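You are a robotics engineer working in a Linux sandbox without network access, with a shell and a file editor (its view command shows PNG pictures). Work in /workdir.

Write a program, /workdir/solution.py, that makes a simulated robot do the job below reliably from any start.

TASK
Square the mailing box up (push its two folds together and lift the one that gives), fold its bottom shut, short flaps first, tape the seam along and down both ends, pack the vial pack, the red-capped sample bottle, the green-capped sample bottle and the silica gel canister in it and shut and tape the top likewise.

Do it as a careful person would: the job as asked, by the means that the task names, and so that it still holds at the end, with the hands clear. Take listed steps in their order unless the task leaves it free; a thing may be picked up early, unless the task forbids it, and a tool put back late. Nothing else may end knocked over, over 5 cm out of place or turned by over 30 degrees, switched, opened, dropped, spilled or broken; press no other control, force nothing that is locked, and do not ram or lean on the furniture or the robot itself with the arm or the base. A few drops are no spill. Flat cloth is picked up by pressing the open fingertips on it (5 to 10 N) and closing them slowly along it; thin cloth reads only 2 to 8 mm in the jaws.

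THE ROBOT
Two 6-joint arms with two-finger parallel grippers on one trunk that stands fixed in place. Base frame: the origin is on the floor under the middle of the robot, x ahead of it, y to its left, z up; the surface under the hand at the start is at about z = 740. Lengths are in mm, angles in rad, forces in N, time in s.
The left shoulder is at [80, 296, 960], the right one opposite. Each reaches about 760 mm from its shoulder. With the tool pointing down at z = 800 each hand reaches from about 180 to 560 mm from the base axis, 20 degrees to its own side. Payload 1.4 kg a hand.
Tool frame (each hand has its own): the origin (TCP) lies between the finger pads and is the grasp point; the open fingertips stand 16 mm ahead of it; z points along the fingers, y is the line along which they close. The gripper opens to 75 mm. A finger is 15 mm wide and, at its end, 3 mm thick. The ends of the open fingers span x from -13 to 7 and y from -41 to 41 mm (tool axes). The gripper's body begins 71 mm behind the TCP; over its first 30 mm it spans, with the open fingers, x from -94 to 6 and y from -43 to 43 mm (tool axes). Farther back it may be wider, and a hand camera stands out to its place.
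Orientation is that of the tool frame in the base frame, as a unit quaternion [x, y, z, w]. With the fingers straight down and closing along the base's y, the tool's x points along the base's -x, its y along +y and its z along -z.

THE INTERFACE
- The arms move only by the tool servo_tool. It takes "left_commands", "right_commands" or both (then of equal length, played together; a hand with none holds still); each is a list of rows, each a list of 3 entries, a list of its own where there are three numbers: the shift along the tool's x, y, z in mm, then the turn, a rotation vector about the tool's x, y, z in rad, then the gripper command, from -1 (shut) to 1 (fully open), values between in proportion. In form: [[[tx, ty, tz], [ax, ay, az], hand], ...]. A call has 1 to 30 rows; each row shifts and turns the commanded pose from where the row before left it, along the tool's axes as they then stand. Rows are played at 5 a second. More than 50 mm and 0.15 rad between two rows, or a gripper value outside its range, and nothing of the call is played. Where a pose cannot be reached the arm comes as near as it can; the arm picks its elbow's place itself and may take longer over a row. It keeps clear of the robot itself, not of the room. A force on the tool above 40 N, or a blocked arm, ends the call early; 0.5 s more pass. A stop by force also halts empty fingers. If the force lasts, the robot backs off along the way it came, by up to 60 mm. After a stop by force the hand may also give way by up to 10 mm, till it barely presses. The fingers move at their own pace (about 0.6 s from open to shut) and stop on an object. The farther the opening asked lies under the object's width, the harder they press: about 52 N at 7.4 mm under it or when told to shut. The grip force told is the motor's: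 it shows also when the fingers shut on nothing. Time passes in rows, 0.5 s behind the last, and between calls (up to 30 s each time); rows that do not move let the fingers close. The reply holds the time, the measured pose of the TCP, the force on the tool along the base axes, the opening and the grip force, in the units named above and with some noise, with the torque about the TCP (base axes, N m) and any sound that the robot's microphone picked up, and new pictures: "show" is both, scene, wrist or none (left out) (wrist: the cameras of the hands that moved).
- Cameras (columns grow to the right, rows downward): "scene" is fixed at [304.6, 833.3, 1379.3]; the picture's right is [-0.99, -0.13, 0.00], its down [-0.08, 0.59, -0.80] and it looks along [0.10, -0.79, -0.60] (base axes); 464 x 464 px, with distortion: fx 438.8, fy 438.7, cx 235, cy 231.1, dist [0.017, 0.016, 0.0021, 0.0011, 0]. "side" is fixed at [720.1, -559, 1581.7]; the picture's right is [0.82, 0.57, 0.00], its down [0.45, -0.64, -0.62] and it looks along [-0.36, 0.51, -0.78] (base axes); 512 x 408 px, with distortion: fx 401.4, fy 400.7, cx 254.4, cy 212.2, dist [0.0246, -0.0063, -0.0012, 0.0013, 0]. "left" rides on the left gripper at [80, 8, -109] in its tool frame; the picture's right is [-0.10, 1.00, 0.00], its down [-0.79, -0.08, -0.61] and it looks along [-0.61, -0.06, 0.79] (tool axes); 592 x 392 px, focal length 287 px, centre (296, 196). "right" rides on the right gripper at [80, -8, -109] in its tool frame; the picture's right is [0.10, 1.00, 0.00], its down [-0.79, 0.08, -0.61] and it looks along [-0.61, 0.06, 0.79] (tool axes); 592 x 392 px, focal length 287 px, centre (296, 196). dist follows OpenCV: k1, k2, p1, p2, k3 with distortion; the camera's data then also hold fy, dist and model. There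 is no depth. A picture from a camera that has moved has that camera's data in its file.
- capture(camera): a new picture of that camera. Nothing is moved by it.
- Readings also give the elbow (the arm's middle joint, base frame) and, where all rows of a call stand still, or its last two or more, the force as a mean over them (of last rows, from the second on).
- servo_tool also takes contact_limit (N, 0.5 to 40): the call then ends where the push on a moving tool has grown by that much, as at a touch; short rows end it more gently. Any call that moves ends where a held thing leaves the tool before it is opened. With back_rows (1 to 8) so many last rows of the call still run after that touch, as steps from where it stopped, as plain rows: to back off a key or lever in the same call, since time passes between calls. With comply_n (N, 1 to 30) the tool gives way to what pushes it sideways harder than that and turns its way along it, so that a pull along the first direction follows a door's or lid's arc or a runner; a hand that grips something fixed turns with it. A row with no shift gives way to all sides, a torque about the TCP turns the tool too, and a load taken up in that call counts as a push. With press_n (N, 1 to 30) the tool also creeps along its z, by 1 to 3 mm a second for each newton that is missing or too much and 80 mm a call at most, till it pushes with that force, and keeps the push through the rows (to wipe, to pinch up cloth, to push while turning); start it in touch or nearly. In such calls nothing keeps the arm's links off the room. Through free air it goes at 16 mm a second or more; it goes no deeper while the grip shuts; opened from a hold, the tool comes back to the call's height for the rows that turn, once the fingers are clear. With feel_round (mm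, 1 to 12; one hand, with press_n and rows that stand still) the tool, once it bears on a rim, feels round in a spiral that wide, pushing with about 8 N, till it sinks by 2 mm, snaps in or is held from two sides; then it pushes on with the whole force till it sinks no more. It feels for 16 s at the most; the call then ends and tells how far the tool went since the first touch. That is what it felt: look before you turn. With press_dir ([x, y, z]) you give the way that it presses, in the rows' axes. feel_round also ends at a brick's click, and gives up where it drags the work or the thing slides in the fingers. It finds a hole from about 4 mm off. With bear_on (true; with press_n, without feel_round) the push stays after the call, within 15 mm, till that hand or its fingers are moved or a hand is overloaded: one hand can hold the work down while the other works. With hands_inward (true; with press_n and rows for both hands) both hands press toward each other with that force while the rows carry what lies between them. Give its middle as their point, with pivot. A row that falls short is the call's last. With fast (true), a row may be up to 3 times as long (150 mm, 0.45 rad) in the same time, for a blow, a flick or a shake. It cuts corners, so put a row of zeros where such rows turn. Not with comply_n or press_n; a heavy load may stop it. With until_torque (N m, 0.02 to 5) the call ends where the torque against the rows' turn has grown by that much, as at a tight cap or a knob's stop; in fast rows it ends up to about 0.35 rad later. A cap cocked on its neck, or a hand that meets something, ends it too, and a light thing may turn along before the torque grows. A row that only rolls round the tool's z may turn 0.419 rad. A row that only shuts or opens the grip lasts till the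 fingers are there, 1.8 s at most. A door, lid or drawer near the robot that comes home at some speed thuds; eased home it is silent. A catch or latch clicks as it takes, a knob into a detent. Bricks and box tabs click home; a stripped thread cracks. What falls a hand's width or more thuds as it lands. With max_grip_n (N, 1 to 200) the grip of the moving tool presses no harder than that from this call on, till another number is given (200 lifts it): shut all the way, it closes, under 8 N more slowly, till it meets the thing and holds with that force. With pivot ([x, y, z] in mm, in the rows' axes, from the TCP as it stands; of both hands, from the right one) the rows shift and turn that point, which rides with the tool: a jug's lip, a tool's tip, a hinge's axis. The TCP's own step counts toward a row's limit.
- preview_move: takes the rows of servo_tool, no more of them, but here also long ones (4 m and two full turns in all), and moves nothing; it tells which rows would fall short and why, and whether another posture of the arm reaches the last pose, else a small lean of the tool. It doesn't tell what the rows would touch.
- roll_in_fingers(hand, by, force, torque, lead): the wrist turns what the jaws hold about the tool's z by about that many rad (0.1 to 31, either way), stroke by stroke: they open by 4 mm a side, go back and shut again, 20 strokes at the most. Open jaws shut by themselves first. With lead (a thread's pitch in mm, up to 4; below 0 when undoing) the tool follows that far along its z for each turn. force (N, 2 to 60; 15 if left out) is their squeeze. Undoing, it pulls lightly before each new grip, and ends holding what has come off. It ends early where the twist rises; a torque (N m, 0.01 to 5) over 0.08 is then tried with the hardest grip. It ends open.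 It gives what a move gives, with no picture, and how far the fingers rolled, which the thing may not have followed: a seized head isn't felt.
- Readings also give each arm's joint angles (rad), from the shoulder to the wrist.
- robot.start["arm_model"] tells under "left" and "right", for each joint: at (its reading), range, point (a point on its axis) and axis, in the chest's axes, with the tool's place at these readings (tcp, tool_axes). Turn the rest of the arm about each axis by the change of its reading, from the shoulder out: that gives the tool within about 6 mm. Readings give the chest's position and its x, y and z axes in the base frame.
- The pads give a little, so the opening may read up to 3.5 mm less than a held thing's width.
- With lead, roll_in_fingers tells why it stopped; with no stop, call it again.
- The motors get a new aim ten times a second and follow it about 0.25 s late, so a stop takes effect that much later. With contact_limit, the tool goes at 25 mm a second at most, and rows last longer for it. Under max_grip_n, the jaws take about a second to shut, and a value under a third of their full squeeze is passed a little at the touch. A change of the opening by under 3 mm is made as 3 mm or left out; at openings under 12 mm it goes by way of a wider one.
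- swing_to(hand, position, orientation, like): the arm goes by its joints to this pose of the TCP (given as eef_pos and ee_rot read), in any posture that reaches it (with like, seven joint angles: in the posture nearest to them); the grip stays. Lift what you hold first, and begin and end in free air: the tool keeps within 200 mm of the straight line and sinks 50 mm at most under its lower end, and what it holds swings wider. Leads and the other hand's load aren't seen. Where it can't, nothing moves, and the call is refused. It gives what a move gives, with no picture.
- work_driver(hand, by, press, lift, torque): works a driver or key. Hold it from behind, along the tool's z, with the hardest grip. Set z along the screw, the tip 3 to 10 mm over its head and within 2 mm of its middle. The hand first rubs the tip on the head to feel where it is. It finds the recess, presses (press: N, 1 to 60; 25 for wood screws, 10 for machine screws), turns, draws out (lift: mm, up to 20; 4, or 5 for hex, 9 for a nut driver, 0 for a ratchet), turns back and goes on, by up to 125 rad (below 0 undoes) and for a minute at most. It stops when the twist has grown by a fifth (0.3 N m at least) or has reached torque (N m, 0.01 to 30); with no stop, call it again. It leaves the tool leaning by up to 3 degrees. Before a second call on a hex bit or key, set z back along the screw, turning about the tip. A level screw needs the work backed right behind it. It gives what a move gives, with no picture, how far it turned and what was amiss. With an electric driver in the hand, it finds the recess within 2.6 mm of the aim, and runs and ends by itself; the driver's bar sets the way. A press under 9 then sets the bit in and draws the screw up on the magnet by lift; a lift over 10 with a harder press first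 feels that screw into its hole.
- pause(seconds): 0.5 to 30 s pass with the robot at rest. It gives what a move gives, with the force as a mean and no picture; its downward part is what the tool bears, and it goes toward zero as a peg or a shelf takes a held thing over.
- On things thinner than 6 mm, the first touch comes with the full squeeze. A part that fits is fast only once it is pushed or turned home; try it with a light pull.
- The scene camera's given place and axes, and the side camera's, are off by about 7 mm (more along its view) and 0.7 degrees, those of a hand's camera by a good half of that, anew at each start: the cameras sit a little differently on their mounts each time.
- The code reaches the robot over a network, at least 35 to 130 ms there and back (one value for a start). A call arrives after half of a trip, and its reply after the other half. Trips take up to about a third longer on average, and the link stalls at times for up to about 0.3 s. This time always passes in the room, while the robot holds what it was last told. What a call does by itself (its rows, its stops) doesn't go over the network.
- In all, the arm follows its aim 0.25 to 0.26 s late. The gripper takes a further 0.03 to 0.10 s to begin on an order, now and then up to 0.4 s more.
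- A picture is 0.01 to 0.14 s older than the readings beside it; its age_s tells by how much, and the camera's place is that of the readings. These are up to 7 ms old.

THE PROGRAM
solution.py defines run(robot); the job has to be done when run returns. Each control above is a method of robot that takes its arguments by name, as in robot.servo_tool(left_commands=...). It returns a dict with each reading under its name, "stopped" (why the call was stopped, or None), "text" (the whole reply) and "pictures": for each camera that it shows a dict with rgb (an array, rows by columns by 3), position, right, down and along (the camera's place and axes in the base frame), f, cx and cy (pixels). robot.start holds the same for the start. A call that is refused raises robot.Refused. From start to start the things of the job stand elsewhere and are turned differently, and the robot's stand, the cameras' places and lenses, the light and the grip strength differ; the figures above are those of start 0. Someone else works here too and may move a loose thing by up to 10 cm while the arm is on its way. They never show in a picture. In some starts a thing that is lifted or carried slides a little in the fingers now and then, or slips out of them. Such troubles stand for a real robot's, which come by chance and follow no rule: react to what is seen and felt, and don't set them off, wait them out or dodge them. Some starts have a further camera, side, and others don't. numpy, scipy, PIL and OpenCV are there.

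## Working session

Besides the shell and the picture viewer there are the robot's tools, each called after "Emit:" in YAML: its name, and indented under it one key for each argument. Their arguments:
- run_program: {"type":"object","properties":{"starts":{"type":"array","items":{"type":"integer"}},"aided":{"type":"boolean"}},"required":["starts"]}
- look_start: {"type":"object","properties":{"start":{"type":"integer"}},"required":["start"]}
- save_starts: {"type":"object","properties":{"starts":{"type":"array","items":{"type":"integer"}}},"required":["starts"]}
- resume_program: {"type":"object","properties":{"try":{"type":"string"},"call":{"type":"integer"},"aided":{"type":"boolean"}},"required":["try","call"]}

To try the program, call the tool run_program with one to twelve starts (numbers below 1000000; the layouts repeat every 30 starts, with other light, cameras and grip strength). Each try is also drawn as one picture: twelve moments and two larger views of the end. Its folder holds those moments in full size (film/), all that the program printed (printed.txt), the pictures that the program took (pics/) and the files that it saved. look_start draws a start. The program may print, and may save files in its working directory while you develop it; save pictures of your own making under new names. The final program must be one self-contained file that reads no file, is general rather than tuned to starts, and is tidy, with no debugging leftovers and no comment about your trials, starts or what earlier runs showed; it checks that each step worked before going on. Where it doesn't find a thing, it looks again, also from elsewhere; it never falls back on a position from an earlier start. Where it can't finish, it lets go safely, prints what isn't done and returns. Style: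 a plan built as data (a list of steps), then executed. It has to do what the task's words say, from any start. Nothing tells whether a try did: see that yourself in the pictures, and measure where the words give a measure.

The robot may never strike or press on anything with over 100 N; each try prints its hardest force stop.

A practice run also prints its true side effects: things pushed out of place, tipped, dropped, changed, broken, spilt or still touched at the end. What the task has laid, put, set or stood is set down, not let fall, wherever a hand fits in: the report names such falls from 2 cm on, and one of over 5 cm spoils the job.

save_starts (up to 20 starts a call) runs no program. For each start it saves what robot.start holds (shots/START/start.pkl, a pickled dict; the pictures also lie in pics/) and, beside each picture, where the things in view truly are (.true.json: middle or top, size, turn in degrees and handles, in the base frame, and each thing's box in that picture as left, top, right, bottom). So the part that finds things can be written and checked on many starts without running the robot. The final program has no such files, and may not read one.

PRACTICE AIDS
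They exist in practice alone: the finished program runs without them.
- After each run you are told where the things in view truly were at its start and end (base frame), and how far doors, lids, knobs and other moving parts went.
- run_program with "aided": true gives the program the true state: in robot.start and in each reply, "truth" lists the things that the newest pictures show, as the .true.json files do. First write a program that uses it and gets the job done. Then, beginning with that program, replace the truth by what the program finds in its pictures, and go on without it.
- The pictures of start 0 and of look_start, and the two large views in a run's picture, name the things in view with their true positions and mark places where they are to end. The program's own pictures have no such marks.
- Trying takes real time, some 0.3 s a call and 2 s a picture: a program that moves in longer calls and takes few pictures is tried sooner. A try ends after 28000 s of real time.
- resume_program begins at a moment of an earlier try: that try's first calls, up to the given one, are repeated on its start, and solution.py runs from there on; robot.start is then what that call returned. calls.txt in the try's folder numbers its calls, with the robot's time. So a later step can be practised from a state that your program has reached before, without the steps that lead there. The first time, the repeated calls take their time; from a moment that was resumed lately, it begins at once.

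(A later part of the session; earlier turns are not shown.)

View /workdir/tmp/m.png

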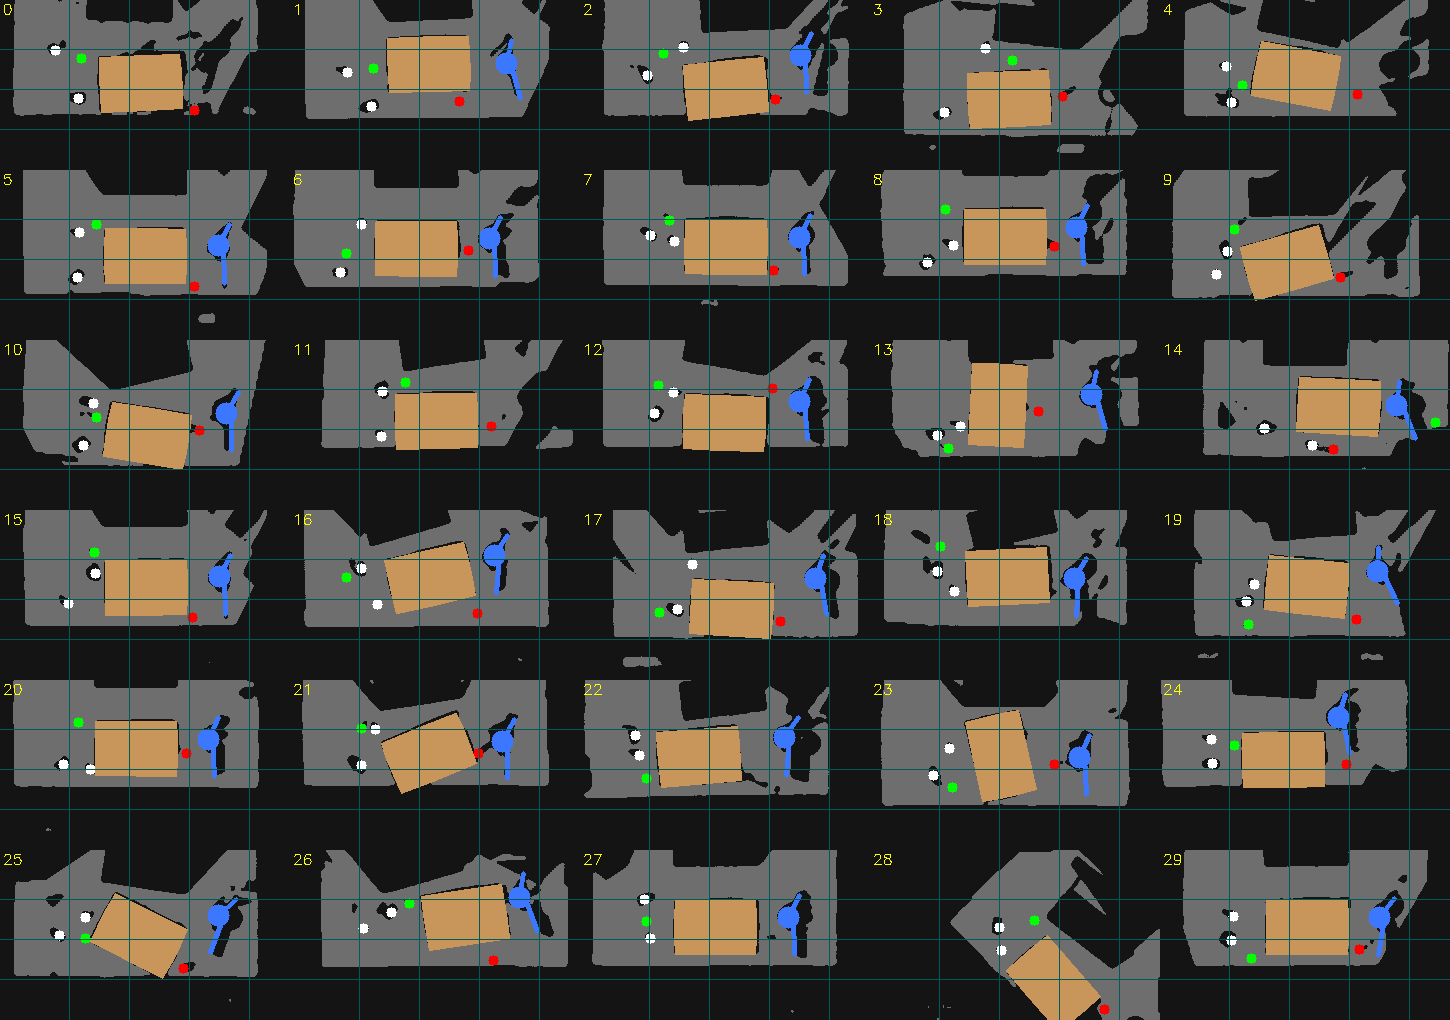

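```bash
cd /workdir && for r in 011 019 022 023 024 025 026; do echo "## $r"; ls -d runs/${r}_*; awk '/^def main/{f=1} f&&!/^RESUME/{print}' runs/${r}_*/solution.py | cut -c1-220 | head -14; done; cut -c1-170 runs/011_*/printed.txt | tail -22
```

```text
## 011
runs/011_start0
def main(b):
    square(b,150)
    b.take(b.r.pause(seconds=10)); snap(b,'wait')
## 019
runs/019_start0
def main(b):
    O,B=boxpose(b); print(O,B)
    b.move(right=[(b.cmd['right'][0]+V(0,-30,30),None),(V(350,-300,980),None)]); snap(b,'right away')
    yaw0=np.degrees(np.arctan2(B[1,0],B[0,0]))+90
    stand(b,O,yaw0,(440,-30),45)
    print(boxpose(b))

BASE=40
## 022
runs/022_start0
def main(b):
    H=hinges(b)
    O=(H['left'][0]+H['right'][0])/2; d=unit((H['left'][0]-H['right'][0])*[1,1,0]); print(O,d)
    n=unit(np.cross(H['left'][1],Z)); n*=np.sign(n@d)
    cfg={'left':(H['left'][0],-n,10,-20),'right':(H['right'][0],n,-20,-20)}
    def at(h,th,gap=0,F=0):
        hg,nn,kap,yaw=cfg[h]; t=np.interp(th,(0,45,90,135),(8,25,40,32))
        p,R,N,P=wedge(hg,nn,th,t,kap,60,gap,yaw*0.5)
        return b.push(h,p,R,-F*N,P)+(-.2,)
    for h in cfg:
        b.rep(h)
        print([round(b.arm[h].room(*at(h,th)[:2])) for th in range(0,136,15)])
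    b.jmove(**{h:(at(h,0,30)[0]+40*Z,at(h,0,30)[1],-.2) for h in cfg})
    b.move(**{h:at(h,0,15) for h in cfg},step=12); snap(b,'ready')
## 023
runs/023_start0
def main(b):
    H=hinges(b)
    O=(H['left'][0]+H['right'][0])/2; d=rz(131)@V(1,0,0)
    foldpair(b,{'left':(O+120*d,-d,5),'right':(O-120*d,d,-20)})
    hinges(b)

BASE=73
## 024
runs/024_start0
def main(b):
    H=hinges(b); O,d=frame(H); p,R=b.cmd['left']
    c=V(425,-20,O[2])
    b.move(left=[(O+(c-O)*f+rz(-26*f)@(p-O)+5*Z,rz(-26*f)@R) for f in (0,.5,1)],step=10); b.move(left=(b.cmd['left'][0]-5*Z,None),hold=1)
    b.grip('left',0); p,R=b.cmd['left']; b.move(left=(p-60*R[:,2]+10*Z,R),step=15); b.move(left=(V(400,230,1040),None))
    H=hinges(b); O,d=frame(H); O[2]-=4
    foldpair(b,{'left':(O+120*d,-d,(0,0,0,0)),'right':(O-120*d,d,(10,5,-10,-5))})
    hinges(b)

BASE=68
## 025
runs/025_start0
def main(b):
    H=hinges(b); O,d=frame(H); p,R=b.cmd['left']
    c=V(425,-20,O[2])
    b.move(left=[(O+(c-O)*f+rz(-26*f)@(p-O)+5*Z,rz(-26*f)@R) for f in (0,.5,1)],step=10); b.move(left=(b.cmd['left'][0]-5*Z,None),hold=1)
    b.grip('left',0); p,R=b.cmd['left']; b.move(left=(p-60*R[:,2]+10*Z,R),step=15); b.move(left=(V(400,230,1040),None))
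    H=hinges(b); O,d=frame(H); O[2]-=4
    foldpair(b,{'left':(O+120*d,-d,(0,0,0,0)),'right':(O-120*d,d,(10,5,-10,-5))})
    hinges(b)

BASE=68
## 026
runs/026_start0
def main(b):
    H=hinges(b); O,d=frame(H); O[2]-=4
    cfg={'left':(O+120*d,-d,0),'right':(O-120*d,d,-5)}
    tl=lambda th:np.interp(th,(90,135,170),(38,28,4))
    def at(h,th,gap=0,F=0):
        hg,nn,kap=cfg[h]; p,R,N,P=onflap(hg,nn,th,tl(th),kap,60,gap)
        return b.push(h,p,R,-F*N,P)
    b.move(**{h:at(h,70,10) for h in cfg})
    for top,dw in ((135,10),(150,0),(165,0),(165,10)):
        b.move(**{h:[at(h,t,0,3) for t in range(75,top+1,15)] for h in cfg},step=12,hold=2)
        if dw: b.take(b.r.pause(seconds=dw))
        snap(b,f'{top}')
        b.move(**{h:[at(h,t,3) for t in range(top,59,-15)] for h in cfg},step=12,hold=2); snap(b,f'back',hands=False)
    b.move(**{h:(b.cmd[h][0]+40*Z-20*cfg[h][1],None) for h in cfg})
F20 L [420. 157. 758.] [-1. 20.  5.] R [ 433. -211.  792.] [ -2. -20.  -0.] bw=178 [425.0, 32.0, 750.0] -88.0 4
F26 L [420. 154. 759.] [-2. 25.  4.] R [ 431. -208.  798.] [  1. -23.   2.] bw=167 lw=13 [425.0, 30.0, 742.0] -88.0 0
ph20 F16 L [420. 156. 758.] [ 0. 14.  4.] R [ 433. -206.  821.] [  0. -14.   1.] bw=159 lw=21 [426.0, 30.0, 742.0] -88.0 0
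ph30 F10 L [421. 157. 757.] [2. 9. 2.] R [ 433. -200.  840.] [-0. -8.  0.] bw=152 lw=28 [426.0, 30.0, 742.0] -88.0 0
ph45 F7 L [421. 158. 756.] [-1.  5.  4.] R [ 433. -165.  878.] [-0. -6.  2.] lw=48 bw=132 [426.0, 29.0, 742.0] -88.0 0
ph60 F5 L [421. 159. 756.] [-1.  3.  4.] R [ 432. -127.  900.] [ 1. -4.  2.] rw=63 lw=63 bw=117 [427.0, 29.0, 742.0] -88.0 0
ph75 F4 L [421. 159. 756.] [5. 3. 2.] R [ 431. -103.  910.] [-3. -3. -0.] lw=76 rw=76 bw=104 [427.0, 28.0, 743.0] -88.0 0
cr L [421. 159. 756.] [2. 4. 4.] R [431. -78. 911.] [ 0. -4.  8.] lw=89 rw=89 bw=91 [427.0, 28.0, 743.0] -88.0 1
ph100 L [300. 329. 946.] [-0. -0. -0.] R [431. -54. 911.] [-3. -3.  6.] rw=96 bw=84 lw=96 [427.0, 32.0, 742.0] -88.0 0
ph110 L [300. 329. 946.] [-1. -1. -1.] R [430. -21. 905.] [-3. -1.  5.] rw=110 bw=70 lw=110 [427.0, 33.0, 742.0] -88.0 0
ph120 L [300. 330. 946.] [ 1. -0. -1.] R [430.   7. 892.] [4. 4. 4.] rw=123 bw=57 lw=123 [427.0, 33.0, 742.0] -88.0 0
ph130 L [300. 330. 946.] [ 0.  1. -1.] R [428.  27. 873.] [-6. -1.  2.] rw=135 bw=45 lw=135 [427.0, 28.0, 742.0] -88.0 0
ph140 L [300. 330. 947.] [ 0. -0. -0.] R [428.  39. 875.] [-8. -8.  9.] rw=135 bw=45 lw=135 [428.0, 36.0, 742.0] -88.0 0
ph150 L [300. 330. 947.] [ 1. -0. -0.] R [430.  60. 876.] [-6. -9. 12.] rw=135 bw=45 lw=135 [430.0, 55.0, 742.0] -89.0 0
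back L [300. 329. 947.] [2. 0. 0.] R [430. -47. 906.] [3. 1. 2.] rw=109 bw=71 lw=109 [426.0, 31.0, 742.0] -89.0 0
rel L [300. 330. 947.] [1. 0. 0.] R [430. -77. 935.] [-1. -1. -0.] rw=89 bw=91 lw=89 [426.0, 31.0, 742.0] -89.0 0
wait L [300. 330. 947.] [ 1.  0. -1.] R [431. -77. 935.] [-1.  0. -0.] rw=88 bw=92 lw=88 [426.0, 31.0, 742.0] -89.0 0
```

```bash
cd /workdir && for r in 025 026; do echo "## $r"; cut -c1-170 runs/${r}_*/printed.txt | tail -24; done; echo; cut -c1-150 runs/041_*/printed.txt | tail -22; cut -c1-150 runs/042_*/printed.txt | tail -30; cut -c1-150 runs/050_*/printed.txt | tail -16
```

```text
## 025
hinges bbf=4 bw=98 lw=82 rw=82 btf=4 [357.0, -94.0, 887.0] -46.0 94
O [429.5 -40.  932.5] az 134.0
FIT left [0.4 2.2] end [0.4 2.2]
hinges lw=85 rw=85 bw=95 [359.0, -49.0, 876.0] -71.0 90
O [443. -28. 927.] az 109.0
[15, 18, 23, 28, 35, 41, 50, 49, 49, 49]
[7, 3, 0, -1, -1, 6, 20, 25, 27, 27]
ready L [ 390.  125. 1005.] [1. 0. 0.] R [ 493. -182. 1001.] [8. 0. 4.] rw=85 lw=85 bw=95 [359.0, -49.0, 876.0] -71.0 90
th0 m[4.0, 4.0] F[2. 2.] lbf=3 rw=85 lw=85 bw=95 [360.0, -51.0, 876.0] -71.0 90
th20 m[14.0, 14.0] F[1.2 1.2] rbf=11 lbf=11 rw=87 lw=87 bw=93 [361.0, -57.0, 876.0] -71.0 90
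th30 m[24.0, 22.0] F[2.4 2.4] lbf=20 rbf=20 lw=88 rw=88 bw=92 [362.0, -60.0, 876.0] -70.0 90
th39 m[30.0, 30.0] F[3.6 4. ] lbf=22 rbf=26 lw=88 rw=88 bw=92 [362.0, -62.0, 876.0] -70.0 90
th46 m[40.0, 42.0] F[5.4 5.8] lbf=33 rbf=40 lw=88 rw=88 bw=92 [363.0, -62.0, 876.0] -70.0 90
th57 m[54.0, 54.0] F[6.6 6.6] lbf=57 rbf=61 lw=88 rw=88 bw=92 [363.0, -62.0, 876.0] -70.0 90
th70 m[56.0, 60.0] F[7.2 7.2] lbf=72 rbf=77 lw=88 rw=88 bw=92 [363.0, -62.0, 876.0] -70.0 90
th74 m[90.0, 90.0] F[10.   9.2] lbf=88 rbf=95 lw=88 rw=88 bw=92 [362.0, -62.0, 876.0] -70.0 90
th106 m[126.0, 120.0] F[6.8 6. ] lbf=122 rbf=124 lw=88 rw=88 bw=92 [362.0, -62.0, 876.0] -70.0 90
th135 m[134.0, 134.0] F[2.8 3.2] lbf=130 rbf=135 lw=88 rw=88 bw=92 [362.0, -62.0, 876.0] -70.0 90
back L [427.  24. 944.] [ 0. -1.  1.] R [461. -79. 948.] [-3.  0. -0.] lbf=86 rbf=90 rw=88 lw=88 bw=92 [362.0, -62.0, 876.0] -70.0 90
hinges rbf=73 lbf=71 rw=88 lw=88 bw=92 [362.0, -62.0, 876.0] -70.0 90
## 026
hinges rbf=73 lbf=71 rw=88 lw=88 bw=92 [362.0, -62.0, 876.0] -70.0 90
O [444.5 -35.  927. ] az 110.0
135 L [417.  41. 899.] [-1. -0.  2.] R [ 470. -109.  897.] [1. 3. 2.] rbf=140 lbf=128 rw=88 lw=88 bw=92 [362.0, -62.0, 876.0] -70.0 90
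FIT right [0.4 2.7] end [0.4 2.7]
back rbf=85 lbf=77 rw=88 lw=88 bw=92 [362.0, -62.0, 876.0] -70.0 90
150 L [413.  49. 890.] [-5.  2.  0.] R [ 474. -118.  887.] [1. 2. 1.] rbf=155 lbf=143 rw=88 lw=88 bw=92 [362.0, -62.0, 876.0] -70.0 90
FIT right [0.4 2.7] end [0.4 2.7]
back rbf=90 lbf=82 rw=88 lw=88 bw=92 [362.0, -62.0, 876.0] -70.0 90
165 L [410.  61. 883.] [-2.  0.  1.] R [ 477. -130.  884.] [-1.  1.  1.] rbf=169 lbf=157 rw=88 lw=88 bw=92 [362.0, -62.0, 876.0] -70.0 90
FIT right [0.4 2.7] end [0.4 2.7]
back rbf=97 lbf=89 rw=88 lw=88 bw=92 [362.0, -62.0, 876.0] -70.0 90
165 L [410.  61. 883.] [-1. -1.  1.] R [ 476. -130.  883.] [-0.  2.  1.] rbf=169 lbf=158 rw=88 lw=88 bw=92 [362.0, -62.0, 876.0] -70.0 90
FIT right [0.4 2.7] end [0.4 2.7]
back rbf=104 lbf=96 rw=88 lw=88 bw=92 [362.0, -62.0, 876.0] -70.0 90
FIT right [0.9 5.9] end [0.9 5.9]
later rbf=104 lbf=96 rw=88 lw=88 bw=92 [362.0, -62.0, 876.0] -70.0 90

hinges rbf=104 lbf=96 rw=88 lw=88 bw=92 [362.0, -62.0, 876.0] -70.0 90
O [444.5 -35.5 927. ] az 110.0
FIT right [ 3.1 21.7] end [ 3.1 21.7]
pinch bbf=4 lbf=96 lw=88 bw=92 rbf=103 rw=88 [361.0, -63.0, 876.0] -70.0 90
hinges bbf=3 lbf=96 lw=88 bw=92 rbf=103 rw=88 [376.0, -165.0, 877.0] -45.0 90
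O [ 439.5 -106.   928. ] az 135.0
[45, 43, 40, 38, 35, 18, 1]
w2.7 lbf=96 lw=90 bbf=83 bw=90 rbf=103 rw=90 [378.0, -165.0, 876.0] -44.0 90
hinges lbf=96 lw=90 bbf=49 bw=90 rbf=103 rw=90 [376.0, -165.0, 876.0] -44.0 90
O [ 436.5 -102.5  927. ] az 136.0
pinch lbf=96 lw=88 bbf=48 rbf=103 bw=92 rw=88 [374.0, -168.0, 876.0] -43.0 90
[47, 44, 40, 36, 32, 16, -2]
w2.6 lbf=96 lw=89 fbf=81 bbf=48 bw=91 rbf=103 rw=89 [373.0, -171.0, 877.0] -44.0 90
hinges lbf=96 lw=89 fbf=46 bbf=48 bw=91 rbf=103 rw=89 [372.0, -173.0, 876.0] -44.0 90
O [ 434. -112.  927.] az 136.0
  TXT stopped in row 11 (left hand): the arm was blocked (hand on something outside); the commanded pose is now the measured one
STOPPED stopped in row 11 (left hand): the arm was blocked (hand on something outside); the commanded pose is now the measured one
hinges lbf=96 lw=88 fbf=90 bbf=89 bw=92 rbf=103 [371.0, -171.0, 876.0] -44.0 90
O [ 433.5 -111.   927. ] az 136.0
(-160, 0, -55, -40, 0, 0) -> [-147.    7.  -69.] true [-151.   -4.  -62.] lam/skew/tilt [-47.   3.   3.] F [-1. -0. -3.]
      box moved [-3.  1.  0.] fbf=90 bbf=90 ftf=2 btf=0
(-165, -50, -40, 0, 0) -> [-150.    6.  -68.] [-151.   -5.  -61.] [-48.   2.   3.] F [-1.  0. -4.]
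(-165, -50, -40, 0, 0) -> [-152.    9.  -70.] [-154.   -1.  -66.] [-44.   2.   3.] F [ 3. -2. -5.]
(-138, -52, -40, 3.5, 0) -> [-135.    8.  -68.] [-140.   -0.  -64.] [-39.   3.   2.] F [ 4. -5. -4.]
(-138, -42, -40, 3.5, 0) -> [-135.    7.  -64.] [-140.   -3.  -60.] [-40.   5.   3.] F [ 2. -4. -5.]
(-138, -20, -40, 3.5, 0) -> [-135.    7.  -42.] [-141.   -2.  -39.] [-40.   4.   3.] F [ 3. -3. -6.] rip
(-138, -5, -40, 3.5, 0) -> [-135.    6.  -27.] [-140.   -3.  -24.] [-40.   4.   3.] F [ 2. -4. -6.]
(-138, 3, -40, 3.5, 0) -> [-135.    6.  -19.] [-140.   -3.  -16.] [-40.   4.   3.] F [ 3. -2. -5.] rip
(-138, 8, -40, 3.5, 0) -> [-135.    6.  -15.] [-140.   -3.  -12.] [-40.   4.   3.] F [ 2. -2. -6.]
(-138, 13, -40, 3.5, 0) -> [-135.    7.  -10.] [-140.   -2.   -6.] [-41.   3.   3.] F [ 3. -3. -5.]
(-138, 18, -40, 3.5, 0) -> [-117.   10.    9.] [-122.    0.   14.] [-44.   2.   3.] F [-5. -1. -5.] rip
(-112, 14, -35, 2, 4) -> [-118.    6.    8.] [-119.   -0.   13.] [-32.   4.   2.] F [ 2. -5.  2.]
(-95, 14, -25, 1, 7) -> [-117.   -0.    9.] [-115.   -0.   14.] [-21.   4.   1.] F [ 2. -5.  4.]
(-70, 14, -10, 0, 8) -> [-69.  -2.  12.] [-64.   0.  13.] [-11.   3.   3.] F [ 1. -1.  5.] rip
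(-40, 14, 0, 0, 8) -> [-39.  -5.  16.] [-36.   2.  13.] [-0.  3.  3.] F [ 2. -1.  5.] rip, rip
(-10, 14, 5, 0, 8) -> [-8. -7. 18.] [-5.  1. 14.] [5. 4. 3.] F [ 1. -1.  5.] rip
      box moved [1. 1. 0.] bbf=91 fbf=90 btf=1
 t351.8 l p[441.3 -21.2 937.6] dp[  4.4 -21.3  67. ] dR[-10.8  -3.8  -0.2] F[ 1.3  0.4 21.7] w75.0 g0.0  
      box moved [ 0. -1.  0.] bbf=91 fbf=90 btf=1
(20, 14, 10, 0, 8) -> [26. -9. 20.] [27.  0. 13.] [10.  5.  3.] F [ 2. -1.  5.] rip
(50, 14, 10, 0, 8) -> [44. -9. 20.] [41.  5. 14.] [11.  5.  4.] F [ 2. -3.  5.] rip
(80, 14, 10, 0, 8) -> [51. -7. 20.] [47.  7. 13.] [12. 10.  4.] F [ 4. -5.  3.]
(105, 14, 30, 0, 7) -> [39. 16. 31.] [29. 30. 25.] [34. 20.  2.] F [  9. -10.   4.]
  TXT right hand out of reach, approached as far as the arm can: row 8 (row 8: the arm would meet the other arm; short by 5.0 mm and 0.017 rad)
STOPPED None
(115, 14, 48, 0, 6) -> [29. 27. 46.] [18. 46. 45.] [48. 25.  1.] F [  9. -14.   4.]
      box moved [-2.  4.  0.] bbf=91 fbf=90 btf=2
      box moved [-0.  0.  0.] bbf=91 fbf=90 btf=1
(134, 0, 65, -2, 0) -> [138.  -7.   9.] [132.   7.  -1.] [63.  2.  1.] F [ 1.  4. -4.]
(134, -5, 74, -2, 0) -> [137. -11.   2.] [132.   4.  -8.] [73.  1. -0.] F [-1.  1. -3.]
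(134, -12, 74, -3, 0) -> [136. -12.  -5.] [132.   3. -14.] [73.  1. -0.] F [-0.  1. -3.]
(134, -12, 74, -6, 0) -> [132. -10.  -6.] [129.   1. -16.] [74.  1. -0.] F [-2.  1. -4.]
(134, -25, 74, -6, 0) -> [132. -11. -17.] [129.   1. -27.] [74.  1.  0.] F [-1.  3. -2.] rip
(134, -35, 74, -6, 0) -> [132. -12. -27.] [129.   1. -37.] [74.  1.  0.] F [-2.  2. -3.]
(134, -48, 62, -6, 0) -> [131. -18. -35.] [128.  -3. -45.] [63.  0. -0.] F [-4.  5. -4.] rip
(134, -60, 62, -6, 0) -> [131. -17. -43.] [128.  -3. -54.] [63. -0.  0.] F [-3.  3. -2.]
      box moved [8. 0. 0.] bbf=90 fbf=90 btf=1
(134, -60, 50, -4, 0) -> [135. -23. -48.] [131.  -6. -60.] [49. -0. -0.] F [-3.  3. -4.]
(134, -60, 40, -4, 0) -> [134. -25. -47.] [133.  -8. -62.] [39. -1. -0.] F [-1.  3. -4.] snap
(170, -60, 25, 0, 0) -> [183. -24. -52.] [180.  -7. -66.] [22. -3.  1.] F [ 0.  0. -6.]
(200, 40, 15, 0, 0) -> [207. -25.  50.] [205.  -8.  37.] [14. -2.  1.] F [ 0. -0. -5.]
      box moved [5. 2. 0.] bbf=90 fbf=90 btf=1
```

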